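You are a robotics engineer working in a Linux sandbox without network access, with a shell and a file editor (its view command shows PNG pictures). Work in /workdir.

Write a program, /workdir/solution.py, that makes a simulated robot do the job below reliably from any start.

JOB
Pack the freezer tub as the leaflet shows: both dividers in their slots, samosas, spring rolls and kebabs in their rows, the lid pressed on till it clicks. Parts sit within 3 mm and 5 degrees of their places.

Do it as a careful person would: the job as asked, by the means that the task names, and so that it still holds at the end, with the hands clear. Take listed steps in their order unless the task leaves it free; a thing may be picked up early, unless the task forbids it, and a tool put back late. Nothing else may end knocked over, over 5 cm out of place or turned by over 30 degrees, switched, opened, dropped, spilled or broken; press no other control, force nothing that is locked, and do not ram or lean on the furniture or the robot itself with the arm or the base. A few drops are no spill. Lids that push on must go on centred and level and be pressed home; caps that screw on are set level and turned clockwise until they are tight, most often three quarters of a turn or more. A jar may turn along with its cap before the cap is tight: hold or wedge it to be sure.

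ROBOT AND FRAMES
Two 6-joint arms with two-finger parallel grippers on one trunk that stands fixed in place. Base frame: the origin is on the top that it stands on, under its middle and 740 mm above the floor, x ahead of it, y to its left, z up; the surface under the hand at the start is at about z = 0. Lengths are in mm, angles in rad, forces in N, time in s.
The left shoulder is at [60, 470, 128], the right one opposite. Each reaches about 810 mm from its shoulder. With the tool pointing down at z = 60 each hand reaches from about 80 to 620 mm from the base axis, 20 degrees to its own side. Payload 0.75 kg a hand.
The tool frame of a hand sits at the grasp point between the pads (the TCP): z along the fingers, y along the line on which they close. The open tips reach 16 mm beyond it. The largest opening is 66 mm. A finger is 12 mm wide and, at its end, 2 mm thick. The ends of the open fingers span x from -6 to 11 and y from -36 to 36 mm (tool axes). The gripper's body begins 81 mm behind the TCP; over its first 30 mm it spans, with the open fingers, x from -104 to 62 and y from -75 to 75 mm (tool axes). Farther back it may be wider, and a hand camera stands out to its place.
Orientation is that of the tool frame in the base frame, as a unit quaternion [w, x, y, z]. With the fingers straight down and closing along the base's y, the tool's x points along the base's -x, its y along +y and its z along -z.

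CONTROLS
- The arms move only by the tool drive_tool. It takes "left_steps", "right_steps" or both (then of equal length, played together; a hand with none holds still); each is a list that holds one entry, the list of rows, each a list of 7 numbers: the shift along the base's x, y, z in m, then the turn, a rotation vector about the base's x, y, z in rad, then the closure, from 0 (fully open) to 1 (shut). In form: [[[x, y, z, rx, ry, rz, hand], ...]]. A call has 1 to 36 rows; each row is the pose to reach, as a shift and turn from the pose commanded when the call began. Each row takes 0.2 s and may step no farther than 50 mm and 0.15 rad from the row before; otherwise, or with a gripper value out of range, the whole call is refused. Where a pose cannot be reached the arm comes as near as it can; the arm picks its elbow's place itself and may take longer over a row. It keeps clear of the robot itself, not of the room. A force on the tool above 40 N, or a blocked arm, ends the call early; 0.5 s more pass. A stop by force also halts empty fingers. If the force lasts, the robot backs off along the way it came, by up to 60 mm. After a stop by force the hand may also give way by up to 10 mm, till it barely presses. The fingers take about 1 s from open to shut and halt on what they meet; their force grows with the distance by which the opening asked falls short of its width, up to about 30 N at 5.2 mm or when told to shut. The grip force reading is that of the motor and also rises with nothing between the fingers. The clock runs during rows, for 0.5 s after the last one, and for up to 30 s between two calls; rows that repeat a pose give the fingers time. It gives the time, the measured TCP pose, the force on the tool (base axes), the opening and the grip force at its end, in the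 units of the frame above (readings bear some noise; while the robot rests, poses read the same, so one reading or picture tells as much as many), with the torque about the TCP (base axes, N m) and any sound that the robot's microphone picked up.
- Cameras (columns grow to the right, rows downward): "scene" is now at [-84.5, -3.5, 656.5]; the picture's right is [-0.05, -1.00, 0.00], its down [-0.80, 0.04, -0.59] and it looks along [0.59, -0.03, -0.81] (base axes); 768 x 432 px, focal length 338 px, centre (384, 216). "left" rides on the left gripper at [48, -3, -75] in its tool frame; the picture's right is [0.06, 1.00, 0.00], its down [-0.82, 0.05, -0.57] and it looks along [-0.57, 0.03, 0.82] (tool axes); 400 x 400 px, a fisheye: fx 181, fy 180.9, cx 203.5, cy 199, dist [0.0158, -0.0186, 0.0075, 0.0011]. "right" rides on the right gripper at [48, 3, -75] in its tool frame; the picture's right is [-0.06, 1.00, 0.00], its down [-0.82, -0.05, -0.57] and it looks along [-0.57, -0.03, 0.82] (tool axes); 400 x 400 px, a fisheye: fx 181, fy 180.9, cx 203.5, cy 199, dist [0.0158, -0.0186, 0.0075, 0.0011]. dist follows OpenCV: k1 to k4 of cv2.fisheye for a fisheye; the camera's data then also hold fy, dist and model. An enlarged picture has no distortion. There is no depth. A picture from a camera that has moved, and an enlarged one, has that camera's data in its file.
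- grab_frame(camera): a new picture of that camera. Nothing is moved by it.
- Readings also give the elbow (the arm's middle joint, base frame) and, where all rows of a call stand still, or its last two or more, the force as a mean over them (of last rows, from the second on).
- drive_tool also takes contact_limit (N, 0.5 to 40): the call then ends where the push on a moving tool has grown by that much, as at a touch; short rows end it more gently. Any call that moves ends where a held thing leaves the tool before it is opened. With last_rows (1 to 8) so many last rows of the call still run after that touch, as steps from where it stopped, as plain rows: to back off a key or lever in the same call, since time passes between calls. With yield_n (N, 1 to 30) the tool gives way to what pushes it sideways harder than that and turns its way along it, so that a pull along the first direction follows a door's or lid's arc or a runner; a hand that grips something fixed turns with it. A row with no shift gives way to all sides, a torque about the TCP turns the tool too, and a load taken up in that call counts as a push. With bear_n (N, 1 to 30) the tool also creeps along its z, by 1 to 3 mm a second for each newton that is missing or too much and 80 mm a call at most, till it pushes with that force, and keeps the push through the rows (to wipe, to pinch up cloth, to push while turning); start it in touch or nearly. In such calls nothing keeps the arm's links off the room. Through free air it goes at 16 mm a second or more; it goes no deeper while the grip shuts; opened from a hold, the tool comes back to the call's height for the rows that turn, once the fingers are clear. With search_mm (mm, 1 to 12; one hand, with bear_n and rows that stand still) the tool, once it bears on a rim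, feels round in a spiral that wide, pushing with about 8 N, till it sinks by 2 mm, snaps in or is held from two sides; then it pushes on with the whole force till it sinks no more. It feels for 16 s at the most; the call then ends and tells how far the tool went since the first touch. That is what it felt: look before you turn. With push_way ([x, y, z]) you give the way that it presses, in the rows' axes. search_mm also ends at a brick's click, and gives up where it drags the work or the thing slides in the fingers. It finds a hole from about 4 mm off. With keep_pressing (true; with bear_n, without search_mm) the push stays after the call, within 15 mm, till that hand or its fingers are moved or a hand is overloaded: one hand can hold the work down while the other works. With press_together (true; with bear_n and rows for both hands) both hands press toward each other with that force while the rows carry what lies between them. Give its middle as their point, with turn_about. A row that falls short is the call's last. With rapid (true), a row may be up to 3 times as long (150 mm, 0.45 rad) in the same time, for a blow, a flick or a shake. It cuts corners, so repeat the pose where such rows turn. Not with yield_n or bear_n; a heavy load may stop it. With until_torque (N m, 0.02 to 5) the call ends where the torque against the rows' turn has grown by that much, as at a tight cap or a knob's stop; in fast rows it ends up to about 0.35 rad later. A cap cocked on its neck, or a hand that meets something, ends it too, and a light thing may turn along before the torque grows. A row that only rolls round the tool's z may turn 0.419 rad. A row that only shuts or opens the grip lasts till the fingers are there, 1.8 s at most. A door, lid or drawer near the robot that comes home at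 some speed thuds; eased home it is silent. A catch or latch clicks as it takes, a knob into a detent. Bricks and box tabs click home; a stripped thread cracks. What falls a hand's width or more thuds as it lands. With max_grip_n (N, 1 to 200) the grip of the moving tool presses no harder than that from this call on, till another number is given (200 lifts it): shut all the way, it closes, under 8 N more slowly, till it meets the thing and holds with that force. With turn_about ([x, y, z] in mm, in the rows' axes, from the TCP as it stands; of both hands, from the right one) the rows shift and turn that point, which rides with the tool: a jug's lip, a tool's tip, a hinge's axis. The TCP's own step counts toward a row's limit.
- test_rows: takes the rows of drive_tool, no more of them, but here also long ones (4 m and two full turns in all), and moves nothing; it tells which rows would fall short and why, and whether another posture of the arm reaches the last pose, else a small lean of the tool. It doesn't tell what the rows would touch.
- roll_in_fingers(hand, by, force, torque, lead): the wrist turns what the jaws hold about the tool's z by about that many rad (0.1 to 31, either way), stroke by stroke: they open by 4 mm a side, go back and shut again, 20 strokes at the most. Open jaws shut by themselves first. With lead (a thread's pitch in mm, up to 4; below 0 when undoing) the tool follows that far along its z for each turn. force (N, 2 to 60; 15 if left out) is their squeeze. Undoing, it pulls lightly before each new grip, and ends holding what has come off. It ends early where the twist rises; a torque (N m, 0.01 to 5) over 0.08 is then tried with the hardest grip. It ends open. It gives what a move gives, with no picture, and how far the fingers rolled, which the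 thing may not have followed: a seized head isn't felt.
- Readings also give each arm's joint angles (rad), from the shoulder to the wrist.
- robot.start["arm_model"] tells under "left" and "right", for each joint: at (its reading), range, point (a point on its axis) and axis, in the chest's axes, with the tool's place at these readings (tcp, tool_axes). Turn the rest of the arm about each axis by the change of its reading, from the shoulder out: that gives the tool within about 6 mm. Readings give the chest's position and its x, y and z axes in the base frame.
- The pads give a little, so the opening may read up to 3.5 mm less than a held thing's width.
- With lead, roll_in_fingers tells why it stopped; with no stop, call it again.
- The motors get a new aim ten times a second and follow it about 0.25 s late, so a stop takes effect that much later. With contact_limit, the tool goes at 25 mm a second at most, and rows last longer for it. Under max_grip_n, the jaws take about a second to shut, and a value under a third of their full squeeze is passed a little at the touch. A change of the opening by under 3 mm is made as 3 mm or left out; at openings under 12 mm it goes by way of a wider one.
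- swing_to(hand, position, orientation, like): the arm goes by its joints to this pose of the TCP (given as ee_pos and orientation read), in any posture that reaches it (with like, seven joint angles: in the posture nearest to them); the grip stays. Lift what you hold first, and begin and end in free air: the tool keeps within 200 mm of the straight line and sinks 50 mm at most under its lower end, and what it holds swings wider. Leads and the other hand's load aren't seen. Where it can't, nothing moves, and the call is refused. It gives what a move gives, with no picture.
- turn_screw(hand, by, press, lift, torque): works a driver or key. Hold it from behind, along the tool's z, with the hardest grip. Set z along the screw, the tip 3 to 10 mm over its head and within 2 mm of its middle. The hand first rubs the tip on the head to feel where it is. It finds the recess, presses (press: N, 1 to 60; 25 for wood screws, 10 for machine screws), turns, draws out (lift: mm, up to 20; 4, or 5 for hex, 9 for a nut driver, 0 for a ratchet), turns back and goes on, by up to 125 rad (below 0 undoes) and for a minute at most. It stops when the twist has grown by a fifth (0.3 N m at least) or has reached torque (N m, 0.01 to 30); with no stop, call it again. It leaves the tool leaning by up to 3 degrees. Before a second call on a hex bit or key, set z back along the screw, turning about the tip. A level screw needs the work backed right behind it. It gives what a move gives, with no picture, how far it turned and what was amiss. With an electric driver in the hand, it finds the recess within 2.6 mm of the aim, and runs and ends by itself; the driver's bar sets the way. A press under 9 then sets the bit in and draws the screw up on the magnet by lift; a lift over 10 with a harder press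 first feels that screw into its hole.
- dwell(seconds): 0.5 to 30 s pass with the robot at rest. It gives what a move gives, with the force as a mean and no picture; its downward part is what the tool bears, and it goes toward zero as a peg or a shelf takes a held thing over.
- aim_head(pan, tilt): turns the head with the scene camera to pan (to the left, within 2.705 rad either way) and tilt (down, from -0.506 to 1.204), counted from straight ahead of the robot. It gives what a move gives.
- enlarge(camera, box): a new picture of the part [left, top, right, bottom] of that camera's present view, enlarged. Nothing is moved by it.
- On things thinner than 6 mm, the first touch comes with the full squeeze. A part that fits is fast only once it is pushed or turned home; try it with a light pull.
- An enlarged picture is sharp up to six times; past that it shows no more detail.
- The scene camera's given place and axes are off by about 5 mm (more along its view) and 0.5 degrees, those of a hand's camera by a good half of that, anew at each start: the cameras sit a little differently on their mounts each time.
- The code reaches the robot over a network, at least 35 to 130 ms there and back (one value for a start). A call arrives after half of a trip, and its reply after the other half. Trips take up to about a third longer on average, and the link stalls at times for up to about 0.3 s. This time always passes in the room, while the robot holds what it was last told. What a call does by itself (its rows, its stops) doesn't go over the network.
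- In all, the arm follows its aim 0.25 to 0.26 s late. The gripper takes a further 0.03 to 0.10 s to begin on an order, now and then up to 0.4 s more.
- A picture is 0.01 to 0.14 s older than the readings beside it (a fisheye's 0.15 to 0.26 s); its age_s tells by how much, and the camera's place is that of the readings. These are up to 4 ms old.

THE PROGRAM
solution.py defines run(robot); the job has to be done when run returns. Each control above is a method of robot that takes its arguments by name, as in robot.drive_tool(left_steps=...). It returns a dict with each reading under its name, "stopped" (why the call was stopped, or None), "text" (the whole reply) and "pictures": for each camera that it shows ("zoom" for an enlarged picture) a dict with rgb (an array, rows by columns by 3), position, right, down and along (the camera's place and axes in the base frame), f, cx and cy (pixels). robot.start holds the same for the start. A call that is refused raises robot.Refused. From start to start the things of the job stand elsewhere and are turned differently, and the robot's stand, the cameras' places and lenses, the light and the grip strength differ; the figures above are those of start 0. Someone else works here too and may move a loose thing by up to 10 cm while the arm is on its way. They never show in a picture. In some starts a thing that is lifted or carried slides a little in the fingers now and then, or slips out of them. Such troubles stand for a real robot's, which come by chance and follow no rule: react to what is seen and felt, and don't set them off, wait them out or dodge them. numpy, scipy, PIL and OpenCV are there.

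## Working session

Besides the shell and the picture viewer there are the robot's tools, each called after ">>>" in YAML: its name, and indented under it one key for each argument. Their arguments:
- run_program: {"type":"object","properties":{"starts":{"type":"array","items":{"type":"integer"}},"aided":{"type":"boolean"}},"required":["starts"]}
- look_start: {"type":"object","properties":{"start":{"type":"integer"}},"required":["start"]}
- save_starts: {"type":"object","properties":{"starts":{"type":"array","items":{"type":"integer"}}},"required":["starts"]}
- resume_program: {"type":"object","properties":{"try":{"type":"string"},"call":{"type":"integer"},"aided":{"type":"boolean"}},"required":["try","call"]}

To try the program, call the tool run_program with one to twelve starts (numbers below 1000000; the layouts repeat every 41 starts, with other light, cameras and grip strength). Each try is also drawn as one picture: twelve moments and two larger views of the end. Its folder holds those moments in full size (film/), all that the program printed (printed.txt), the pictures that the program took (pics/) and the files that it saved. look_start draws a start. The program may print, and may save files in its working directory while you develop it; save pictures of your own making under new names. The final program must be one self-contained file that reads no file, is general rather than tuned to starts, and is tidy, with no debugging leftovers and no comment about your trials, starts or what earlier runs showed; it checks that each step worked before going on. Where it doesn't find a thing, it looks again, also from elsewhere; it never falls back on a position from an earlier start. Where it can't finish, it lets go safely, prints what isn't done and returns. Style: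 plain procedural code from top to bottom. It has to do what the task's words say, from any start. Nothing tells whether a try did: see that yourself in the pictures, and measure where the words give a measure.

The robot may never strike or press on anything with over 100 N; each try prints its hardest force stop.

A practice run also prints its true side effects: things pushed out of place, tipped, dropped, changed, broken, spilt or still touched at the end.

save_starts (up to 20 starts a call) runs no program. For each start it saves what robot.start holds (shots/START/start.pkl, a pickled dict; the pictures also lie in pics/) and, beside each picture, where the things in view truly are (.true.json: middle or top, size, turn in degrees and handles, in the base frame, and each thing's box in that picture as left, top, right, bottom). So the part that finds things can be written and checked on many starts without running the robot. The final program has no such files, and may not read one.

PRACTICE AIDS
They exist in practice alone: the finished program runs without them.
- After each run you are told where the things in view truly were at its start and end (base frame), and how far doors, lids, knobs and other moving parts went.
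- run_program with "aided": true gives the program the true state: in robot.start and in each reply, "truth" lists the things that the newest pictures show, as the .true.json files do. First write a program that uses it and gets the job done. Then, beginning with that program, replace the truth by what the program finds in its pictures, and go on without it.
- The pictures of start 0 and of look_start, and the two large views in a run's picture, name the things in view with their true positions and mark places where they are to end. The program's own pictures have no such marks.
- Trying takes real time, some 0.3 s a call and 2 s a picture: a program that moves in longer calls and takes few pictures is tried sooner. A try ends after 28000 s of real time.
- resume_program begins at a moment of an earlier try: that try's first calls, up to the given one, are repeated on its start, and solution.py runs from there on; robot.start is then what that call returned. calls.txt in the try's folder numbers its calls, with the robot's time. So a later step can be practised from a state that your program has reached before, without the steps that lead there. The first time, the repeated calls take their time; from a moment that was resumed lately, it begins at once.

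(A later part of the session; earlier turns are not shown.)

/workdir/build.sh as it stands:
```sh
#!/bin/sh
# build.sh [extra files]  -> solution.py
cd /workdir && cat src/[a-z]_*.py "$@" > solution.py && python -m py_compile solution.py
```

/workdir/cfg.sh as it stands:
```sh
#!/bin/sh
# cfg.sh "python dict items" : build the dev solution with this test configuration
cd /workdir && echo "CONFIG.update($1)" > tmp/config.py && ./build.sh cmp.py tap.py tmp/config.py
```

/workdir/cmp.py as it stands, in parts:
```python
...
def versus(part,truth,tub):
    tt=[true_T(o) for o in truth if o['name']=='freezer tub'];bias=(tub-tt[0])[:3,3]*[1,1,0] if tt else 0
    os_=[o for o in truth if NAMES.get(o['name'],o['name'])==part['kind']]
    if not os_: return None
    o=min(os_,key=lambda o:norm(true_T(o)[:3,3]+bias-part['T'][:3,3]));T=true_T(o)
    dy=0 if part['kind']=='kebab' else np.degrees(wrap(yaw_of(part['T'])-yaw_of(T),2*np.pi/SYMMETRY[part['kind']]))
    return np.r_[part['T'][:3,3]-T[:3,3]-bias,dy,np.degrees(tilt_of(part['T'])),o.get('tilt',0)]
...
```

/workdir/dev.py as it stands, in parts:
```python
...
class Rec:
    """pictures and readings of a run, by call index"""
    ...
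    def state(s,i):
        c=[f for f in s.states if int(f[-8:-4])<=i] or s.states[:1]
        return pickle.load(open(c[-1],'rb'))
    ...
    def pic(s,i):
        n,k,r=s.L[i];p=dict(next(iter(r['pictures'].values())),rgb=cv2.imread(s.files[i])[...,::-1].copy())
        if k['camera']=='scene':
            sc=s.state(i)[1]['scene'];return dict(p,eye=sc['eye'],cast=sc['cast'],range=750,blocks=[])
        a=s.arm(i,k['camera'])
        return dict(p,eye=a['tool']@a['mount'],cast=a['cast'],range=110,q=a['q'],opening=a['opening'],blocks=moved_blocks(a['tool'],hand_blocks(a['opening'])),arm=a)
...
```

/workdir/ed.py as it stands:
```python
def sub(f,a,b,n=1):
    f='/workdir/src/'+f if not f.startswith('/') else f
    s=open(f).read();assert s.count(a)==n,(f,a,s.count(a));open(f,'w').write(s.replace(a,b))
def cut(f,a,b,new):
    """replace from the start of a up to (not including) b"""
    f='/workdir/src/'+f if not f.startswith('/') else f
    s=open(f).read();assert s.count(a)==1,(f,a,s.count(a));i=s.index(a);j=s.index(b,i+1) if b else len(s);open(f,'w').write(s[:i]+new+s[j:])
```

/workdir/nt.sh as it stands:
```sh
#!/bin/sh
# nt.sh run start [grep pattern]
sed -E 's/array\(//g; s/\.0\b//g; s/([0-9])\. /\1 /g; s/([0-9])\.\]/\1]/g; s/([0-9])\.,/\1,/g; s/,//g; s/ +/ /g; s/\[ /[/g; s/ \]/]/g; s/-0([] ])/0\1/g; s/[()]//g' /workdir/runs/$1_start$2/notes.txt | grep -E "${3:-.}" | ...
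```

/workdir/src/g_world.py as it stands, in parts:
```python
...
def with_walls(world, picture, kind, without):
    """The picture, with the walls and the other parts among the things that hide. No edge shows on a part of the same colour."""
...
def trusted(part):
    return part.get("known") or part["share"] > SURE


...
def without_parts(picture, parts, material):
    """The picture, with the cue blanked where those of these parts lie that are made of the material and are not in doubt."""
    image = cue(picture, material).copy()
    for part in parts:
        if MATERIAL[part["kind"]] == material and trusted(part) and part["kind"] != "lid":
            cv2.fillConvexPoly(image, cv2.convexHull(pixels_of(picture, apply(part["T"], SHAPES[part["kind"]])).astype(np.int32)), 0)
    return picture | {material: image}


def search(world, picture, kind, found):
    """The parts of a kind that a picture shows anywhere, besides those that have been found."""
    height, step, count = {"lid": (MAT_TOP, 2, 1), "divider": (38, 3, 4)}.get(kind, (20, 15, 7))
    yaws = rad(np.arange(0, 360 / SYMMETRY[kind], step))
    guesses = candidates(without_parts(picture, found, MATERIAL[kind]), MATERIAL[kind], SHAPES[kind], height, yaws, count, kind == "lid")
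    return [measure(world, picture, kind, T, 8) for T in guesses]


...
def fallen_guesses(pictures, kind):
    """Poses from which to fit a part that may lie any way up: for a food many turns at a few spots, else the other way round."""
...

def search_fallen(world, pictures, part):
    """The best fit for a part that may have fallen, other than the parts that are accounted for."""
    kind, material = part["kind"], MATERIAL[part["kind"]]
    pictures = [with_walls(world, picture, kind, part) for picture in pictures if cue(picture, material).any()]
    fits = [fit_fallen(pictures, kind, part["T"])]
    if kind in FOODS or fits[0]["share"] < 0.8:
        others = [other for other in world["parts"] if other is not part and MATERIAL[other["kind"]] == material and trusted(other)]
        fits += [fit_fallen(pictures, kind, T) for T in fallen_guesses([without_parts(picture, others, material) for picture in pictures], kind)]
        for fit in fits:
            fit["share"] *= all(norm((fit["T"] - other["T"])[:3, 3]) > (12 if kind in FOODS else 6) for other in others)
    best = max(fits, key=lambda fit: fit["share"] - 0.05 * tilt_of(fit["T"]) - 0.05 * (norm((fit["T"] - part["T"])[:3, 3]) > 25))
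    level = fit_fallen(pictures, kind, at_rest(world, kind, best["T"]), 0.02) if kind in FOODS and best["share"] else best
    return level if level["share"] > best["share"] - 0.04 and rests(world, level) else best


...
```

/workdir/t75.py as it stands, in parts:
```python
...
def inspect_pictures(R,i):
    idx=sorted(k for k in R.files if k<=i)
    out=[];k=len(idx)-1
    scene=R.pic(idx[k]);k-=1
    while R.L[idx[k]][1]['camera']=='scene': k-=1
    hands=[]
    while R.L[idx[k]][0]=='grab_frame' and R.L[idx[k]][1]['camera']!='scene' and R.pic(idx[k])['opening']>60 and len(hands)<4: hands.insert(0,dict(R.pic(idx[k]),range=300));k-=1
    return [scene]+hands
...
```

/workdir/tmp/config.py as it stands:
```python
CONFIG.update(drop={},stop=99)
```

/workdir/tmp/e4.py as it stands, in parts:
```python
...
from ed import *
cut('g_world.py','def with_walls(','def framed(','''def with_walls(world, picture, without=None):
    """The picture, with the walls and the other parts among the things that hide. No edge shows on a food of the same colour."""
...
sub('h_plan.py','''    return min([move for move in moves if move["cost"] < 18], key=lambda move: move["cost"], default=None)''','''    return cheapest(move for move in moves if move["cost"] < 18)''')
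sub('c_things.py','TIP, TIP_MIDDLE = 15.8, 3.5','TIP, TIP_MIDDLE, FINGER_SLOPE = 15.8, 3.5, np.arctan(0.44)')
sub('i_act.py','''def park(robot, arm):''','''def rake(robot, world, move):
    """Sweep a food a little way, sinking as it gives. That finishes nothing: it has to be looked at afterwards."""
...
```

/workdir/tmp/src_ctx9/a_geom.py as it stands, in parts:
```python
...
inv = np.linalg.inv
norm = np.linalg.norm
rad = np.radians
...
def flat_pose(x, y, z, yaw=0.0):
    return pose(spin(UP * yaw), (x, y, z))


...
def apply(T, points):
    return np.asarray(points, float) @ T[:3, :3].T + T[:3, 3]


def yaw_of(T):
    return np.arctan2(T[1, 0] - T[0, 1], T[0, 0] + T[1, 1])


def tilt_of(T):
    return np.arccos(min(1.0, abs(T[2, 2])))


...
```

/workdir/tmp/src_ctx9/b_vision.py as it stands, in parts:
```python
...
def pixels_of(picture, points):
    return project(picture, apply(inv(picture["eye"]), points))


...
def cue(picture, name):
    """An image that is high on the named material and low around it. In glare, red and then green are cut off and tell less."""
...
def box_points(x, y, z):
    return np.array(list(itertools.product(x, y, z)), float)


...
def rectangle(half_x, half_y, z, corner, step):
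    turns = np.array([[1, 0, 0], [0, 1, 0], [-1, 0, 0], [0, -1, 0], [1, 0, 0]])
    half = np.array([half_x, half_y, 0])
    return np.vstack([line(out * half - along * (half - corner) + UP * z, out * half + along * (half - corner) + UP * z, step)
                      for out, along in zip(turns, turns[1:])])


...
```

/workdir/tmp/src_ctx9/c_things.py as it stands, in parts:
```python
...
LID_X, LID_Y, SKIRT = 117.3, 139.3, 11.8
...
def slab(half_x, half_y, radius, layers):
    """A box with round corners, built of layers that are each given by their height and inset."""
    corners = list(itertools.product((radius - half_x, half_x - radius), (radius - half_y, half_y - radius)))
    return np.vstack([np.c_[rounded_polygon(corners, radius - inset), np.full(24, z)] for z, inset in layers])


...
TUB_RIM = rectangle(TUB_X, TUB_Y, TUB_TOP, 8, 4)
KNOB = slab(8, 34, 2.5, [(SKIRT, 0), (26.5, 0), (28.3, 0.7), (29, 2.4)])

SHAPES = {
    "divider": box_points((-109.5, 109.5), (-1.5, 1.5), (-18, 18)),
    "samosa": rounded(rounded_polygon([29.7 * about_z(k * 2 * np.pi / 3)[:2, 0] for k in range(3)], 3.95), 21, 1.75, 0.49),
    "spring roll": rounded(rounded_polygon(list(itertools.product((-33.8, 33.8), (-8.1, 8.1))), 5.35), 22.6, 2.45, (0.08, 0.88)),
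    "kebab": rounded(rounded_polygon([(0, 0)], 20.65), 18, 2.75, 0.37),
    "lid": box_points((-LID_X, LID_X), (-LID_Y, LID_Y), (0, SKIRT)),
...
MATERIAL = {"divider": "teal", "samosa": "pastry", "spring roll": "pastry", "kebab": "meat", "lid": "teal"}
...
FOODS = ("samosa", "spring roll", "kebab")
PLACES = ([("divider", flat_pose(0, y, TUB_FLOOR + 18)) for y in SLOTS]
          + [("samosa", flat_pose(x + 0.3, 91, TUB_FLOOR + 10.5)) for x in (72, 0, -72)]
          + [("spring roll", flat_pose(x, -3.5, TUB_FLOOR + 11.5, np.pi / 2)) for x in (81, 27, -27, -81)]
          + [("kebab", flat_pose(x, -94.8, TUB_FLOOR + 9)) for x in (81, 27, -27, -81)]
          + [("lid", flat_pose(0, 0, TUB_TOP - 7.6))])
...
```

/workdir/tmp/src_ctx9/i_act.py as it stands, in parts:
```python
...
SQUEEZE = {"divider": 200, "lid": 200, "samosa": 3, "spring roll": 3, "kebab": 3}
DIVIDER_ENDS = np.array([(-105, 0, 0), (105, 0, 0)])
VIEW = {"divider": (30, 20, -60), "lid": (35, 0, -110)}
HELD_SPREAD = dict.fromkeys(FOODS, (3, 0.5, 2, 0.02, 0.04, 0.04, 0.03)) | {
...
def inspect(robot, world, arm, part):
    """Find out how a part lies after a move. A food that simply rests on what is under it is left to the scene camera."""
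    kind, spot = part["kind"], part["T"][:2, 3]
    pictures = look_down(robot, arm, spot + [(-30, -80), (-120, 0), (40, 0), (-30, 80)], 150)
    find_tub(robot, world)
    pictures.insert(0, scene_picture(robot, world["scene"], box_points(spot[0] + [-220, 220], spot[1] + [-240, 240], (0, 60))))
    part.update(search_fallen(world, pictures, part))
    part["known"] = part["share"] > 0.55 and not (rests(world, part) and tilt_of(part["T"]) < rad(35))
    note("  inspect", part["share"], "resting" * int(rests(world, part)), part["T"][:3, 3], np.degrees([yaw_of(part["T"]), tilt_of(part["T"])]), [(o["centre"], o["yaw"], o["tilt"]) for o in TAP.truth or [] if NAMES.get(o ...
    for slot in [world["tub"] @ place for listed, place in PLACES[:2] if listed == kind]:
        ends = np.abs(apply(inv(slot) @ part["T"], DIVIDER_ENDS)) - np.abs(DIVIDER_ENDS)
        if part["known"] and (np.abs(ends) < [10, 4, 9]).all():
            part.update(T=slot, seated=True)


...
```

View /workdir/tmp/a.png

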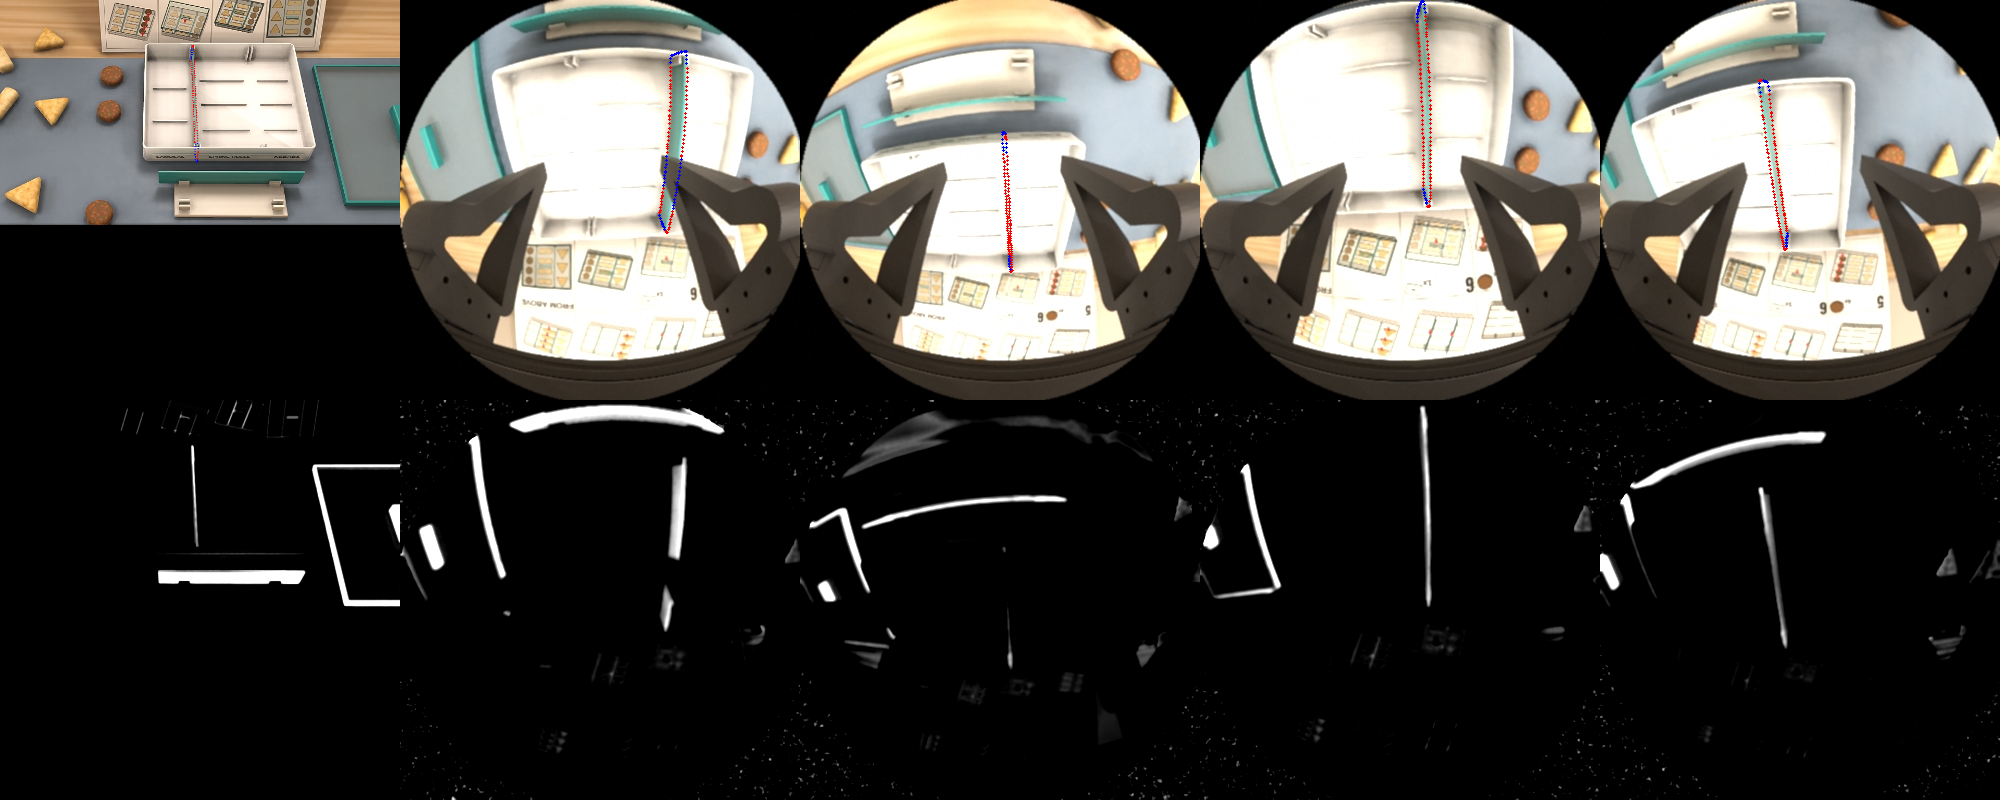

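```bash
cd /workdir && python - <<'E'
from ed import *
sub('g_world.py','''def search_fallen(world, pictures, part):''','''def slot_of(world, part):
    """The pose of the slots that a divider is seen to sit in, or None."""
    for kind, place in PLACES[:2]:
        ends = np.abs(apply(inv(world["tub"] @ place) @ part["T"], DIVIDER_ENDS)) - np.abs(DIVIDER_ENDS)
        if part["kind"] == kind and part["share"] > 0.55 and (np.abs(ends) < [10, 4, 9]).all():
            return world["tub"] @ place
    return None


def mistaken(fit, other):
    """Whether a fit shows another part of its colour: it lies where that one does, or along the lid's rim."""
    if other["kind"] != "lid":
        return norm((fit["T"] - other["T"])[:3, 3]) < (12 if fit["kind"] in FOODS else 6)
    beyond = np.abs(apply(inv(other["T"]) @ fit["T"], DIVIDER_ENDS)) - [LID_X, LID_Y, SKIRT]
    return (np.abs(beyond[:, :2]) < 14).all(0).any() and (beyond.mean(0) < 14).all() and tilt_of(fit["T"]) < rad(75)


def search_fallen(world, pictures, part):''')
sub('g_world.py','''    if kind in FOODS or fits[0]["share"] < 0.8:
''','''    if kind in FOODS or (fits[0]["share"] < 0.8 and slot_of(world, fits[0]) is None):
''')
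sub('g_world.py','''            fit["share"] *= all(norm((fit["T"] - other["T"])[:3, 3]) > (12 if kind in FOODS else 6) for other in others)
''','''            fit["share"] *= not any(mistaken(fit, other) for other in others)
''')
sub('i_act.py','''    for slot in [world["tub"] @ place for listed, place in PLACES[:2] if listed == kind]:
        ends = np.abs(apply(inv(slot) @ part["T"], DIVIDER_ENDS)) - np.abs(DIVIDER_ENDS)
        if part["known"] and (np.abs(ends) < [10, 4, 9]).all():
            part.update(T=slot, seated=True)
''','''    if (slot := slot_of(world, part)) is not None:
        part.update(T=slot, seated=True)
''')
sub('i_act.py','''DIVIDER_ENDS = np.array([(-105, 0, 0), (105, 0, 0)])
''','')
sub('c_things.py','''KNOB = slab(''','''DIVIDER_ENDS = np.array([(-105, 0, 0), (105, 0, 0)])
KNOB = slab(''')
E
cat > t76.py <<'E'
exec(open('t75.py').read().split("if __name__")[0])
R=Rec('runs/044_start172');arms,world=R.state(119)
part=min([p for p in world['parts'] if p['kind']=='divider'],key=lambda p:p['T'][0,3]);part['T']=world['tub']@PLACES[0][1]
P=inspect_pictures(R,119)
f=search_fallen(world,P,part);print(f['share'],f['T'][:3,3],slot_of(world,f) is not None)
# what would win if the divider were believed elsewhere
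_ff=fit_fallen;F=[]
def fit_fallen(*a): r=_ff(*a);F.append(r);return r
part['T']=world['tub']@flat_pose(0,-20,22)
f=search_fallen(world,P,part);print(f['share'],f['T'][:3,3],slot_of(world,f) is not None)
for g in sorted(F,key=lambda g:-g['share'])[:12]: print(round(g['share'],2),g['T'][:3,3],np.degrees([yaw_of(g['T']),tilt_of(g['T'])]))
E
python t76.py; grep -h inspect runs/04[34]_*/notes.txt | grep '34.\])' | awk '{print $3}' | sort -n | head -8 | tr '\n' ' '
```

```text
0.72 [402.73 -56.25  35.33] True
0.6687116564417178 [ 477.91 -349.59   40.75] False
0.67 [ 477.91 -349.59   40.75] [90.65 46.62]
0.43 [ 324.32 -296.97   16.08] [ 1.01 84.36]
0.42 [ 324.35 -297.04   15.91] [ 0.99 84.59]
0.0 [ 407.71 -124.65   34.  ] [-0.06  0.  ]
0.0 [ 335.88 -286.78    6.51] [-0.4  14.23]
0.0 [ 383.54 -286.47    7.42] [ 0.35 14.54]
0.0 [ 324.34 -286.65    6.71] [-0.43 14.23]
0.0 [ 382.81 -286.41    7.55] [ 0.51 14.63]
0.0 [ 335.78 -286.77    6.51] [-0.39 14.23]
0.0 [ 385.11 -286.86    6.68] [ 0.24 14.62]
0.0 [ 359.82 -280.57   20.91] [ 3.77 19.49]
0.0 [ 335.75 -286.78    6.5 ] [-0.44 14.23]
```

```bash
cd /workdir && python - <<'E'
from ed import *
cut('g_world.py','def mistaken(fit, other):','def search_fallen(world','')
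sub('g_world.py','''            fit["share"] *= not any(mistaken(fit, other) for other in others)
''','''            fit["share"] *= all(norm((fit["T"] - other["T"])[:3, 3]) > (12 if kind in FOODS else 6) for other in others)
''')
sub('g_world.py','''        if MATERIAL[part["kind"]] == material and trusted(part) and part["kind"] != "lid":
            cv2.fillConvexPoly(image, cv2.convexHull(pixels_of(picture, apply(part["T"], SHAPES[part["kind"]])).astype(np.int32)), 0)
''','''        if MATERIAL[part["kind"]] == material and trusted(part):
            for points in LID_RIM if part["kind"] == "lid" else [SHAPES[part["kind"]]]:
                cv2.fillConvexPoly(image, cv2.convexHull(pixels_of(picture, apply(part["T"], points)).astype(np.int32)), 0)
''')
sub('g_world.py','''    pictures = [with_walls(world, picture, kind, part) for picture in pictures if cue(picture, material).any()]
''','''    others = [other for other in world["parts"] if other is not part and MATERIAL[other["kind"]] == material and trusted(other)]
    lids = [other for other in others if other["kind"] == "lid"]
    pictures = [with_walls(world, without_parts(picture, lids, material), kind, part) for picture in pictures]
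''')
sub('g_world.py','''        others = [other for other in world["parts"] if other is not part and MATERIAL[other["kind"]] == material and trusted(other)]
        fits += [fit_fallen(pictures, kind, T) for T in fallen_guesses([without_parts(picture, others, material) for picture in pictures], kind)]
''','''        guesses = fallen_guesses([without_parts(picture, others, material) for picture in pictures], kind)
        guesses += [world["tub"] @ place for listed, place in PLACES[:2] if listed == kind]
        fits += [fit_fallen(pictures, kind, T) for T in guesses]
''')
sub('c_things.py','''DIVIDER_ENDS =''','''LID_RIM = [box_points((x - 9, x + 9), (y - 9, y + 9), (-3, SKIRT + 3)) for x, y in rectangle(LID_X - 1, LID_Y - 1, 0, 0, 15)[:, :2]]
DIVIDER_ENDS =''')
E
python t76.py; sed -n '/^def search_fallen/,/^def find_leaflet/p' src/g_world.py; cat t65.py | head -60
```

```text
0.72 [402.73 -56.25  35.33] True
0.72 [402.73 -56.25  35.33] True
0.72 [402.85 -56.27  35.26] [-0.31  2.64]
0.72 [402.73 -56.25  35.33] [-0.31  2.61]
0.71 [402.94 -56.31  35.14] [-0.31  2.73]
0.66 [416.59 -56.28  36.22] [-0.32  2.82]
0.65 [416.65 -56.29  36.15] [-0.33  2.86]
0.59 [424.21 -56.28  36.58] [-0.33  3.1 ]
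0.5 [443.9  -56.63  36.56] [-0.21  4.38]
0.5 [444.31 -56.62  36.71] [-0.21  4.39]
0.49 [444.38 -56.61  36.93] [-0.21  4.55]
0.45 [471.74 -56.85  37.21] [-0.23  5.31]
0.3 [ 358.56 -386.68   37.6 ] [-179.33   20.78]
0.28 [ 281.65 -376.88   33.89] [169.24  54.31]
def search_fallen(world, pictures, part):
    """The best fit for a part that may have fallen, other than the parts that are accounted for."""
    kind, material = part["kind"], MATERIAL[part["kind"]]
    others = [other for other in world["parts"] if other is not part and MATERIAL[other["kind"]] == material and trusted(other)]
    lids = [other for other in others if other["kind"] == "lid"]
    pictures = [with_walls(world, without_parts(picture, lids, material), kind, part) for picture in pictures]
    fits = [fit_fallen(pictures, kind, part["T"])]
    if kind in FOODS or (fits[0]["share"] < 0.8 and slot_of(world, fits[0]) is None):
        guesses = fallen_guesses([without_parts(picture, others, material) for picture in pictures], kind)
        guesses += [world["tub"] @ place for listed, place in PLACES[:2] if listed == kind]
        fits += [fit_fallen(pictures, kind, T) for T in guesses]
        for fit in fits:
            fit["share"] *= all(norm((fit["T"] - other["T"])[:3, 3]) > (12 if kind in FOODS else 6) for other in others)
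    best = max(fits, key=lambda fit: fit["share"] - 0.05 * tilt_of(fit["T"]) - 0.05 * (norm((fit["T"] - part["T"])[:3, 3]) > 25))
    level = fit_fallen(pictures, kind, at_rest(world, kind, best["T"]), 0.02) if kind in FOODS and best["share"] else best
    return level if level["share"] > best["share"] - 0.04 and rests(world, level) else best


def find_leaflet(picture, mat):
# survey from scratch and inspections, again on recorded pictures
from dev import *
import os,re
mode=sys.argv[1]
for r in sorted(sum([glob.glob('runs/%s_start*'%a) for a in sys.argv[2:]],[])):
    if not os.path.exists(r+'/log.pkl'): continue
    R=Rec(r)
    if mode=='survey':
        out=[]
        for f in (R.states[0],R.states[len(R.states)*2//3]):
            i=int(f[-8:-4]);arms,w=R.state(i);idx=[k for k in sorted(R.files) if k<=i][-3:]
            truth=list({(o['name'],tuple(o['centre'])):o for k in idx for o in R.L[k][2].get('truth',[])}.values())
            if not truth: continue
            w['parts']=[p for p in w['parts'] if p['kind']=='divider' and p.get('known')];identify(w,[R.pic(k) for k in idx])
            fs=[p for p in w['parts'] if p['kind'] in FOODS and trusted(p)];e=np.array([versus(p,truth,w['tub'])[:4] for p in fs])
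            tubbed=np.array([in_tub(w,p) for p in fs]);d=norm(e[:,:2],axis=1)
            out.append('%d foods %d other, min share %.2f worst %.1f intub rms %.2f'%(len(fs),sum(bool(trusted(p)) for p in w['parts'] if p['kind'] not in FOODS),min(p['share'] for p in fs),d.max(),np.sqrt((d[tubbed]**2).mean()) if tubbed.any() else 0))
        print(r[5:],' | '.join(out),flush=True)
    else:
        for n,(end,t) in enumerate(R.notes):
            if not t.startswith('inspect'): continue
            mv=[u for _,u in R.notes[:n] if u.startswith('MOVE')][-1];kind=[k for k in SHAPES if k in mv][0]
            m=re.search(r'from \[(.*?)\]',mv)
            if kind not in FOODS or not m: continue
            arms,w=R.state(end);start=np.array(m.group(1).split(),float)
            part=min((p for p in w['parts'] if p['kind']==kind),key=lambda p:norm(p['T'][:3,3]-start));part['T']=np.eye(4)
            idx=[k for k in sorted(R.files) if k<=end];hands=[k for k in idx[-8:] if R.L[k][0]=='grab_frame' and k>end-16][-4:]
            ps=[R.pic(end)]+[dict(R.pic(k),range=300) for k in hands]
            truth=[o for k in hands+[end] for o in R.L[k][2].get('truth',[])]
            f=search_fallen(w,ps,part);e=versus(f,truth,w['tub'])
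            print(r[5:],end,kind[:3],'%.2f'%f['share'],'%.0f'%norm(e[:3]) if e is not None else None,flush=True)
```

```bash
cd /workdir && cat > t77.py <<'E'
from dev import *
import os,re
out=[]
for r in sorted(sum([glob.glob('runs/%s_start*'%a) for a in sys.argv[1:]],[])):
    if not os.path.exists(r+'/log.pkl'): continue
    R=Rec(r);count=0
    for n,(end,t) in enumerate(R.notes):
        if not t.startswith('inspect'): continue
        mv=[u for _,u in R.notes[:n] if u.startswith('MOVE')][-1];m=re.search(r'from \[(.*?)\]',mv)
        if 'divider' not in mv or not m or count>2: continue
        count+=1
        arms,w=R.state(end);start=np.array(m.group(1).split(),float)
        part=min((p for p in w['parts'] if p['kind']=='divider'),key=lambda p:norm(p['T'][:3,3]-start));part['T']=flat_pose(100,300,40)
        idx=[k for k in sorted(R.files) if k<=end];hands=[k for k in idx[-8:] if R.L[k][0]=='grab_frame' and k>end-16][-4:]
        ps=[R.pic(end)]+[dict(R.pic(k),range=300) for k in hands]
        truth=[o for k in hands+[end] for o in R.L[k][2].get('truth',[])]
        f=search_fallen(w,ps,part);e=versus(f,truth,w['tub'])
        out.append('%s:%d %.2f %s'%(r[5:].replace('_start','/'),end,f['share'],'%.0f'%norm(e[:3]) if e is not None else None))
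print('\n'.join(out))
E
(SRC=/workdir/tmp/src_ctx9 timeout 560 python t77.py 035 043 > tmp/o1.txt &  timeout 560 python t77.py 035 043 > tmp/o2.txt; wait); paste tmp/o1.txt tmp/o2.txt | awk '{print $1,$2,$3,"|",$5,$6}' | paste - - -
```

```text
035/123:105 0.94 349 | 0.92 1	035/123:199 0.94 339 | 0.99 2	035/123:247 0.78 313 | 0.98 6
035/125:137 0.99 311 | 0.93 1	035/125:186 0.97 301 | 0.95 5	035/125:242 0.88 328 | 0.89 3
035/128:104 0.96 1 | 0.96 1	035/128:202 0.74 250 | 0.99 10	035/128:252 0.75 248 | 1.00 3
035/130:104 0.95 2 | 0.95 2	035/130:146 0.74 252 | 1.00 6	035/130:222 0.69 277 | 0.99 6
035/132:102 0.94 2 | 0.94 2	035/132:146 0.83 199 | 0.92 5	035/132:192 0.99 4 | 0.99 2
035/135:98 0.90 2 | 0.90 2	035/135:126 0.95 3 | 0.95 3	035/135:160 0.97 1 | 0.97 1
035/137:105 0.88 1 | 0.88 1	035/137:128 0.86 1 | 0.86 1	035/137:151 0.86 1 | 0.86 1
035/140:105 0.98 342 | 0.99 1	035/140:167 0.97 337 | 0.99 4	035/140:209 0.83 300 | 0.88 3
043/140:116 0.82 339 | 0.99 4	043/140:158 0.91 250 | 0.87 4	043/211:98 0.93 1 | 0.93 1
043/211:138 0.97 340 | 0.91 5	043/211:184 0.82 302 | 0.81 2	043/304:117 0.92 337 | 0.92 4
043/304:164 0.89 251 | 0.86 3	043/343:118 0.79 316 | 0.90 5	043/343:164 0.83 301 | 0.84 2
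043/346:113 0.96 337 | 0.95 5	043/346:159 0.83 300 | 0.90 5	043/376:130 0.73 254 | 1.00 4
043/376:175 0.69 278 | 0.96 3		
```

```bash
cd /workdir && ./cfg.sh "drop={'divider':(1,)},stop=1" && python -m py_compile solution.py
```

```text
(no output)
```

>>> run_program:
  starts: [172,128,137,211,343,209]
  aided: true

```text
start 172: the program ran to its end; ended at 412 s after 232 calls; force stops 0; side effects: none; picture: runs/045_start172/film.png
truly, at the start (base frame, mm): freezer tub middle [401.0, -109.0, 33.0], turned -91.0 degrees; teal divider middle [244.0, -107.0, 38.0], turned -91.0 degrees; teal divider middle [204.0, -106.0, 38.0], turned -91.0 degrees; samosa middle [233.0, 200.0, 23.0], turned -120.0 degrees; samosa middle [383.0, 185.0, 23.0], turned 98.0 degrees; samosa middle [565.0, 222.0, 10.0], turned -136.0 degrees; spring roll middle [516.0, 298.0, 24.0], turned 31.0 degrees; spring roll middle [395.0, 276.0, 24.0], turned -25.0 degrees; spring roll middle [176.0, 305.0, 22.0], turned -153.0 degrees; spring roll middle [113.0, 57.0, 12.0], turned -135.0 degrees; kebab middle [466.0, 86.0, 21.0], turned -91.0 degrees; kebab middle [386.0, 87.0, 21.0], turned -21.0 degrees; kebab middle [195.0, 92.0, 21.0], turned -8.0 degrees; kebab middle [155.0, 208.0, 9.0], turned 65.0 degrees; clear lid middle [346.0, -400.0, 27.0], turned -1.0 degrees; yellow napkin middle [386.0, -694.0, 18.0], its own corners [[355.0, -717.0, 1.0], [272.0, -658.0, 13.0], [461.0, -722.0, 18.0], [483.0, -760.0, 1.0]], 20% lying open
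truly, at the end (base frame, mm): freezer tub middle [400.0, -109.0, 33.0], turned -90.0 degrees; teal divider middle [400.0, -164.0, 34.0], turned 180.0 degrees; teal divider middle [400.0, -59.0, 34.0], turned 180.0 degrees; samosa middle [233.0, 200.0, 23.0], turned -120.0 degrees; samosa middle [383.0, 185.0, 23.0], turned 98.0 degrees; samosa middle [565.0, 222.0, 10.0], turned -136.0 degrees; spring roll middle [516.0, 298.0, 24.0], turned 31.0 degrees; spring roll middle [395.0, 276.0, 24.0], turned -25.0 degrees; spring roll middle [176.0, 305.0, 22.0], turned -153.0 degrees; spring roll middle [113.0, 57.0, 12.0], turned -135.0 degrees; kebab middle [466.0, 86.0, 21.0], turned -91.0 degrees; kebab middle [386.0, 87.0, 21.0], turned -21.0 degrees; kebab middle [195.0, 92.0, 21.0], turned -8.0 degrees; kebab middle [155.0, 208.0, 9.0], turned 65.0 degrees; clear lid middle [346.0, -400.0, 27.0], turned -1.0 degrees; yellow napkin middle [386.0, -694.0, 18.0], its own corners [[355.0, -717.0, 1.0], [272.0, -658.0, 13.0], [461.0, -722.0, 18.0], [483.0, -760.0, 1.0]], 20% lying open
tries 21000000000000 worst (397.9, 5) (89.0, 13)
The tub is packed and closed.
calls 233 pics 76 cpu 34

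start 128: the program ran to its end; ended at 514 s after 352 calls; force stops 0; side effects: none; picture: runs/045_start128/film.png
truly, at the start (base frame, mm): freezer tub middle [402.0, -58.0, 33.0], turned -90.0 degrees; teal divider middle [245.0, -58.0, 38.0], turned -90.0 degrees; teal divider middle [205.0, -58.0, 38.0], turned -90.0 degrees; samosa middle [139.0, 337.0, 11.0], turned -31.0 degrees; samosa middle [538.0, 282.0, 13.0], turned 46.0 degrees; samosa middle [381.0, 238.0, 23.0], turned -61.0 degrees; spring roll middle [435.0, 330.0, 24.0], turned -87.0 degrees; spring roll middle [365.0, 330.0, 24.0], turned -94.0 degrees; spring roll middle [119.0, 160.0, 12.0], turned -155.0 degrees; spring roll middle [231.0, 370.0, 24.0], turned 81.0 degrees; kebab middle [465.0, 137.0, 21.0], turned -90.0 degrees; kebab middle [345.0, 153.0, 21.0], turned -11.0 degrees; kebab middle [233.0, 270.0, 21.0], turned 172.0 degrees; kebab middle [145.0, 22.0, 9.0], turned -31.0 degrees; clear lid middle [325.0, -396.0, 27.0], turned 10.0 degrees; yellow napkin middle [386.0, -644.0, 18.0], its own corners [[355.0, -667.0, 1.0], [272.0, -608.0, 13.0], [461.0, -672.0, 18.0], [483.0, -710.0, 1.0]], 20% lying open
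truly, at the end (base frame, mm): freezer tub middle [401.0, -61.0, 33.0], turned -90.0 degrees; teal divider middle [401.0, -11.0, 34.0], turned 0.0 degrees; teal divider middle [270.0, -48.0, 20.0], turned -90.0 degrees; samosa middle [139.0, 337.0, 11.0], turned -31.0 degrees; samosa middle [538.0, 282.0, 13.0], turned 46.0 degrees; samosa middle [381.0, 238.0, 23.0], turned -61.0 degrees; spring roll middle [435.0, 330.0, 24.0], turned -87.0 degrees; spring roll middle [365.0, 330.0, 24.0], turned -94.0 degrees; spring roll middle [119.0, 160.0, 12.0], turned -155.0 degrees; spring roll middle [231.0, 370.0, 24.0], turned 80.0 degrees; kebab middle [465.0, 137.0, 21.0], turned -90.0 degrees; kebab middle [345.0, 153.0, 21.0], turned -11.0 degrees; kebab middle [233.0, 270.0, 21.0], turned 171.0 degrees; kebab middle [145.0, 22.0, 9.0], turned -31.0 degrees; clear lid middle [325.0, -396.0, 27.0], turned 10.0 degrees; yellow napkin middle [386.0, -644.0, 18.0], its own corners [[355.0, -667.0, 1.0], [272.0, -608.0, 13.0], [461.0, -672.0, 18.0], [483.0, -710.0, 1.0]], 20% lying open
tries 219000000000000 worst (397.3, 5) (80.0, 13)
Not done: divider, samosa, samosa, samosa, spring roll, spring roll, spring roll, spring roll, kebab, kebab, kebab, kebab, lid
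calls 353 pics 143 cpu 26

start 137: the program ran to its end; ended at 359 s after 200 calls; force stops 0; side effects: none; picture: runs/045_start137/film.png
truly, at the start (base frame, mm): freezer tub middle [402.0, -108.0, 33.0], turned -90.0 degrees; teal divider middle [245.0, -108.0, 38.0], turned -90.0 degrees; teal divider middle [205.0, -108.0, 38.0], turned -90.0 degrees; samosa middle [144.0, 284.0, 11.0], turned 29.0 degrees; samosa middle [353.0, 173.0, 23.0], turned -102.0 degrees; samosa middle [441.0, 212.0, 23.0], turned -164.0 degrees; spring roll middle [499.0, 309.0, 24.0], turned 7.0 degrees; spring roll middle [353.0, 301.0, 24.0], turned 156.0 degrees; spring roll middle [128.0, 159.0, 12.0], turned 51.0 degrees; spring roll middle [258.0, 271.0, 24.0], turned -94.0 degrees; kebab middle [444.0, 100.0, 21.0], turned -179.0 degrees; kebab middle [385.0, 87.0, 21.0], turned -20.0 degrees; kebab middle [121.0, -60.0, 9.0], turned -140.0 degrees; kebab middle [255.0, 192.0, 21.0], turned 65.0 degrees; clear lid middle [338.0, -481.0, 27.0], turned -176.0 degrees; yellow napkin middle [386.0, -694.0, 18.0], its own corners [[355.0, -717.0, 1.0], [272.0, -658.0, 13.0], [461.0, -722.0, 18.0], [483.0, -760.0, 1.0]], 20% lying open
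truly, at the end (base frame, mm): freezer tub middle [404.0, -106.0, 33.0], turned -90.0 degrees; teal divider middle [404.0, -162.0, 34.0], turned -180.0 degrees; teal divider middle [404.0, -57.0, 34.0], turned -180.0 degrees; samosa middle [144.0, 284.0, 11.0], turned 29.0 degrees; samosa middle [353.0, 173.0, 23.0], turned -102.0 degrees; samosa middle [441.0, 212.0, 23.0], turned -164.0 degrees; spring roll middle [499.0, 309.0, 24.0], turned 7.0 degrees; spring roll middle [353.0, 301.0, 24.0], turned 156.0 degrees; spring roll middle [128.0, 159.0, 12.0], turned 51.0 degrees; spring roll middle [258.0, 271.0, 24.0], turned -93.0 degrees; kebab middle [444.0, 100.0, 21.0], turned -179.0 degrees; kebab middle [385.0, 87.0, 21.0], turned -20.0 degrees; kebab middle [121.0, -60.0, 9.0], turned -140.0 degrees; kebab middle [255.0, 192.0, 21.0], turned 65.0 degrees; clear lid middle [338.0, -481.0, 27.0], turned -176.0 degrees; yellow napkin middle [386.0, -694.0, 18.0], its own corners [[355.0, -717.0, 1.0], [272.0, -658.0, 13.0], [461.0, -722.0, 18.0], [483.0, -760.0, 1.0]], 20% lying open
tries 21000000000000 worst (418.7, 5) (86.0, 13)
The tub is packed and closed.
calls 201 pics 74 cpu 33

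start 211: the program ran to its end; ended at 388 s after 227 calls; force stops 0; side effects: none; picture: runs/045_start211/film.png
truly, at the start (base frame, mm): freezer tub middle [402.0, -8.0, 33.0], turned -90.0 degrees; teal divider middle [245.0, -8.0, 38.0], turned -90.0 degrees; teal divider middle [205.0, -8.0, 38.0], turned -90.0 degrees; samosa middle [112.0, 287.0, 11.0], turned 76.0 degrees; samosa middle [353.0, 273.0, 23.0], turned -102.0 degrees; samosa middle [452.0, 304.0, 23.0], turned -172.0 degrees; spring roll middle [515.0, 335.0, 24.0], turned -84.0 degrees; spring roll middle [368.0, 395.0, 24.0], turned -179.0 degrees; spring roll middle [257.0, 173.0, 24.0], turned -15.0 degrees; spring roll middle [187.0, 293.0, 24.0], turned 76.0 degrees; kebab middle [464.0, 171.0, 21.0], turned -135.0 degrees; kebab middle [340.0, 168.0, 21.0], turned -77.0 degrees; kebab middle [149.0, 99.0, 9.0], turned -49.0 degrees; kebab middle [206.0, 390.0, 21.0], turned -102.0 degrees; clear lid middle [350.0, -300.0, 27.0], turned 0.0 degrees; yellow napkin middle [386.0, -594.0, 18.0], its own corners [[355.0, -617.0, 1.0], [272.0, -558.0, 13.0], [461.0, -622.0, 18.0], [483.0, -660.0, 1.0]], 20% lying open
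truly, at the end (base frame, mm): freezer tub middle [403.0, -9.0, 33.0], turned -90.0 degrees; teal divider middle [403.0, 40.0, 34.0], turned 0.0 degrees; teal divider middle [403.0, -65.0, 34.0], turned 180.0 degrees; samosa middle [112.0, 287.0, 11.0], turned 76.0 degrees; samosa middle [353.0, 273.0, 23.0], turned -102.0 degrees; samosa middle [452.0, 304.0, 23.0], turned -172.0 degrees; spring roll middle [515.0, 335.0, 24.0], turned -85.0 degrees; spring roll middle [368.0, 395.0, 24.0], turned -179.0 degrees; spring roll middle [257.0, 173.0, 24.0], turned -14.0 degrees; spring roll middle [187.0, 293.0, 24.0], turned 76.0 degrees; kebab middle [464.0, 171.0, 21.0], turned -134.0 degrees; kebab middle [340.0, 168.0, 21.0], turned -77.0 degrees; kebab middle [149.0, 99.0, 9.0], turned -49.0 degrees; kebab middle [206.0, 390.0, 21.0], turned -102.0 degrees; clear lid middle [350.0, -300.0, 27.0], turned 0.0 degrees; yellow napkin middle [386.0, -594.0, 18.0], its own corners [[355.0, -617.0, 1.0], [272.0, -558.0, 13.0], [461.0, -622.0, 18.0], [483.0, -660.0, 1.0]], 20% lying open
tries 31000000000000 worst (295.8, 13) (90.0, 13)
The tub is packed and closed.
calls 228 pics 85 cpu 19

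start 343: the program ran to its end; ended at 440 s after 242 calls; force stops 0; side effects: none; picture: runs/045_start343/film.png
truly, at the start (base frame, mm): freezer tub middle [402.0, -8.0, 33.0], turned -90.0 degrees; teal divider middle [245.0, -8.0, 38.0], turned -90.0 degrees; teal divider middle [205.0, -8.0, 38.0], turned -90.0 degrees; samosa middle [123.0, 46.0, 11.0], turned 156.0 degrees; samosa middle [359.0, 353.0, 23.0], turned 91.0 degrees; samosa middle [436.0, 394.0, 23.0], turned 95.0 degrees; spring roll middle [538.0, 376.0, 19.0], turned 38.0 degrees; spring roll middle [536.0, 292.0, 20.0], turned -176.0 degrees; spring roll middle [302.0, 470.0, 12.0], turned -6.0 degrees; spring roll middle [206.0, 336.0, 24.0], turned -108.0 degrees; kebab middle [502.0, 182.0, 21.0], turned -2.0 degrees; kebab middle [381.0, 169.0, 21.0], turned 46.0 degrees; kebab middle [163.0, 215.0, 15.0], turned 130.0 degrees; kebab middle [281.0, 330.0, 21.0], turned 50.0 degrees; clear lid middle [350.0, -300.0, 27.0], turned 0.0 degrees; white divider holder middle [225.0, -8.0, 22.0], turned -90.0 degrees
truly, at the end (base frame, mm): freezer tub middle [403.0, -8.0, 33.0], turned -90.0 degrees; teal divider middle [403.0, -64.0, 34.0], turned 180.0 degrees; teal divider middle [403.0, 41.0, 34.0], turned 0.0 degrees; samosa middle [123.0, 46.0, 11.0], turned 156.0 degrees; samosa middle [359.0, 353.0, 23.0], turned 91.0 degrees; samosa middle [436.0, 394.0, 23.0], turned 95.0 degrees; spring roll middle [539.0, 376.0, 19.0], turned 39.0 degrees; spring roll middle [537.0, 292.0, 20.0], turned -176.0 degrees; spring roll middle [302.0, 470.0, 12.0], turned -6.0 degrees; spring roll middle [206.0, 336.0, 24.0], turned -108.0 degrees; kebab middle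 [502.0, 182.0, 21.0], turned -2.0 degrees; kebab middle [381.0, 169.0, 21.0], turned 46.0 degrees; kebab middle [163.0, 215.0, 15.0], turned 129.0 degrees; kebab middle [281.0, 330.0, 21.0], turned 50.0 degrees; clear lid middle [350.0, -300.0, 27.0], turned 0.0 degrees; yellow napkin middle [387.0, -593.0, 18.0], its own corners [[355.0, -617.0, 1.0], [272.0, -558.0, 13.0], [461.0, -621.0, 18.0], [484.0, -659.0, 1.0]], 20% lying open
tries 21000000000000 worst (366.3, 8) (90.0, 13)
The tub is packed and closed.
calls 243 pics 79 cpu 34

start 209: the program ran to its end; ended at 457 s after 257 calls; force stops 0; side effects: none; picture: runs/045_start209/film.png
truly, at the start (base frame, mm): freezer tub middle [402.0, -58.0, 33.0], turned -90.0 degrees; teal divider middle [245.0, -58.0, 38.0], turned -90.0 degrees; teal divider middle [205.0, -58.0, 38.0], turned -90.0 degrees; samosa middle [126.0, 314.0, 11.0], turned -37.0 degrees; samosa middle [353.0, 223.0, 23.0], turned -102.0 degrees; samosa middle [453.0, 226.0, 23.0], turned -86.0 degrees; spring roll middle [396.0, 335.0, 24.0], turned 143.0 degrees; spring roll middle [538.0, 255.0, 19.0], turned 55.0 degrees; spring roll middle [272.0, 359.0, 24.0], turned -91.0 degrees; spring roll middle [288.0, 154.0, 24.0], turned 180.0 degrees; kebab middle [454.0, 136.0, 21.0], turned 93.0 degrees; kebab middle [385.0, 137.0, 21.0], turned -20.0 degrees; kebab middle [155.0, 209.0, 9.0], turned -139.0 degrees; kebab middle [199.0, 101.0, 21.0], turned -63.0 degrees; clear lid middle [350.0, -350.0, 27.0], turned 0.0 degrees; white divider holder middle [225.0, -58.0, 22.0], turned -90.0 degrees
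truly, at the end (base frame, mm): freezer tub middle [391.0, -31.0, 33.0], turned -90.0 degrees; teal divider middle [391.0, -87.0, 34.0], turned 180.0 degrees; teal divider middle [391.0, 18.0, 34.0], turned 0.0 degrees; samosa middle [126.0, 314.0, 11.0], turned -37.0 degrees; samosa middle [353.0, 223.0, 23.0], turned -102.0 degrees; samosa middle [453.0, 226.0, 23.0], turned -86.0 degrees; spring roll middle [396.0, 335.0, 24.0], turned 143.0 degrees; spring roll middle [535.0, 258.0, 19.0], turned 56.0 degrees; spring roll middle [272.0, 359.0, 24.0], turned -91.0 degrees; spring roll middle [288.0, 154.0, 24.0], turned 179.0 degrees; kebab middle [454.0, 136.0, 21.0], turned 93.0 degrees; kebab middle [385.0, 137.0, 21.0], turned -20.0 degrees; kebab middle [155.0, 209.0, 9.0], turned -139.0 degrees; kebab middle [199.0, 101.0, 21.0], turned -63.0 degrees; clear lid middle [350.0, -350.0, 27.0], turned 0.0 degrees; yellow napkin middle [386.0, -644.0, 18.0], its own corners [[355.0, -667.0, 1.0], [272.0, -608.0, 13.0], [461.0, -672.0, 18.0], [483.0, -710.0, 1.0]], 20% lying open
tries 21000000000000 worst (321.6, 13) (90.0, 13)
The tub is packed and closed.
calls 258 pics 90 cpu 37
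```

```bash
cd /workdir && ./nt.sh 045 128 "MOVE|inspect|DROP|STOP|blocked|gripped|approach|around|helper|seen" 130 | head -48; echo; ./nt.sh 045 209 "MOVE|inspect|DROP|STOP|blocked|gripped|around|helper|tubshare|hover|down" 130
```

```text
 74 MOVE 0 divider right from [207.6 -55.9 38] cost 1.14 drop 0 lean [0 0.2] w 3
 77 seen 0.99 [-0.9 -1.7 -0.1 0 0.2 -0.1]
 84 approach [-0.1 1.2 0.5 0.3 0 -0.2]
 85 gripped 2 of 3 24.3
 89 DROPPED [225 -49.4 123.7] 0
 106 inspect 0.9 [228.4 -46.6 30.8] [89.7 59.3] [[246 -58 38] -90 6 [228 -48 29] -90 64]
 109 MOVE 0 divider right from [252.3 -56.3 38] cost 1.88 drop 0 lean [0 0.2] w 3
 112 seen 0.92 [-2.8 -1.8 -1 -0.1 0.1 -0.4]
 117 approach [-0.2 -0.3 -0.7 0 0.1 0]
 118 gripped 2 of 3 24.2
 154 inspect 0.98 [397.8 -10.9 35.3] [179.5 1.2] [[401 -11 34] 0 0]
 157 MOVE 1 divider right from [228.4 -46.6 30.8] cost 6.95 drop None lean [75 15.7] w 36
 160 seen 0.91 [1.8 -0.3 -0.6 -0.5 2.6 -1.1]
 171 approach [-0.1 -1.7 -3 -0.4 0.1 -0.3]
 172 gripped 34.8 of 36 10.3
 173 STOPPED stopped in row 7 right hand: the held thing left the tool; the commanded pose is now the measured one
 189 inspect 0.9 [272.3 -46.6 21.7] [90.4 77] [[270 -48 20] -90 112]
 192 MOVE 1 divider none
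 209 inspect 0.93 [271.5 -46.3 21.6] [90.3 72.1] [[270 -48 20] -90 112]
 212 MOVE 1 divider none
 229 inspect 0.92 [271.4 -46.5 21.8] [90 73] [[270 -48 20] -90 112]
 232 MOVE 1 divider none
 249 inspect 0.88 [271.9 -45.9 21.1] [89.9 73.2] [[270 -48 20] -90 112]
 252 MOVE 1 divider none
 269 inspect 0.92 [271.9 -46.5 21.3] [90.1 74.1] [[270 -48 20] -90 112]
 272 MOVE 1 divider none
 289 inspect 0.92 [272 -46.7 21.3] [90.1 74.8] [[270 -48 20] -90 112]
 292 MOVE 1 divider none
 309 inspect 0.92 [271.9 -46.7 21.3] [90.1 74.3] [[270 -48 20] -90 112]
 312 MOVE 1 divider none
 329 inspect 0.92 [271.9 -46.6 21.8] [90.2 75] [[270 -48 20] -90 112]
 332 MOVE 1 divider none
 349 inspect 0.92 [272.3 -46.6 21.2] [89.9 76.1] [[270 -48 20] -90 112]

 106 MOVE 0 divider left from [216.1 -56.8 38] cost 0.66 drop 0 lean [0 0.2] w 3
 114 gripped 2 of 3 21.9
 118 DROPPED [330.5 -8.2 120.6] 0
 134 inspect 0.96 [338.4 20.9 43.2] [147 89.9] [[328 20 44] -20 95]
 137 MOVE 0 divider left from [338.4 20.9 43.2] cost 4.25 drop None lean [90 12.9] w 36
 151 gripped 35.4 of 36 11.1
 158 helper [0.6 0.8 -0.3 0.2 -0.3 0] 2 [-1.7 -1.2 -0.5] [-0.3 -1.1 0.1]
 163 MOVE 0 divider left from [294.8 0.8 171.4] cost 0.95 drop 0 lean [0 45.4] w 3
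 174 gripped 2 of 3 21.6
 190 hover [-0.6 0.6 -2.9 0.2 0.4 0.1] [3 48 70 0 2] [390 -30 -90]
 196 down [1.4 0.6 3.6 -0.1 -0.2 0.3] [-1.8 1.9 0.2] [1 49 23 0 0] [391 -31 -90]
 214 inspect 0.9 [395.2 19 38.4] [-0.3 0.5] [[391 18 34] 0 0]
 217 MOVE 1 divider right from [257.5 -56.6 38] cost 0.01 drop 0 lean [0 0.6] w 3
 225 gripped 2 of 3 22.6
 230 hover [0.3 0 -0.2 0 -0.1 -0.1] [-1 -55 65 0 1] [391 -31 -90]
 236 down [-0.5 0.1 1.3 0.1 0.1 0] [-1.7 -1.3 4.6] [0 -56 22 0 0] [391 -31 -90]
 254 inspect 0.92 [401.4 -87.2 35] [-0.4 2.1] [[391 -87 34] 180 0]
```

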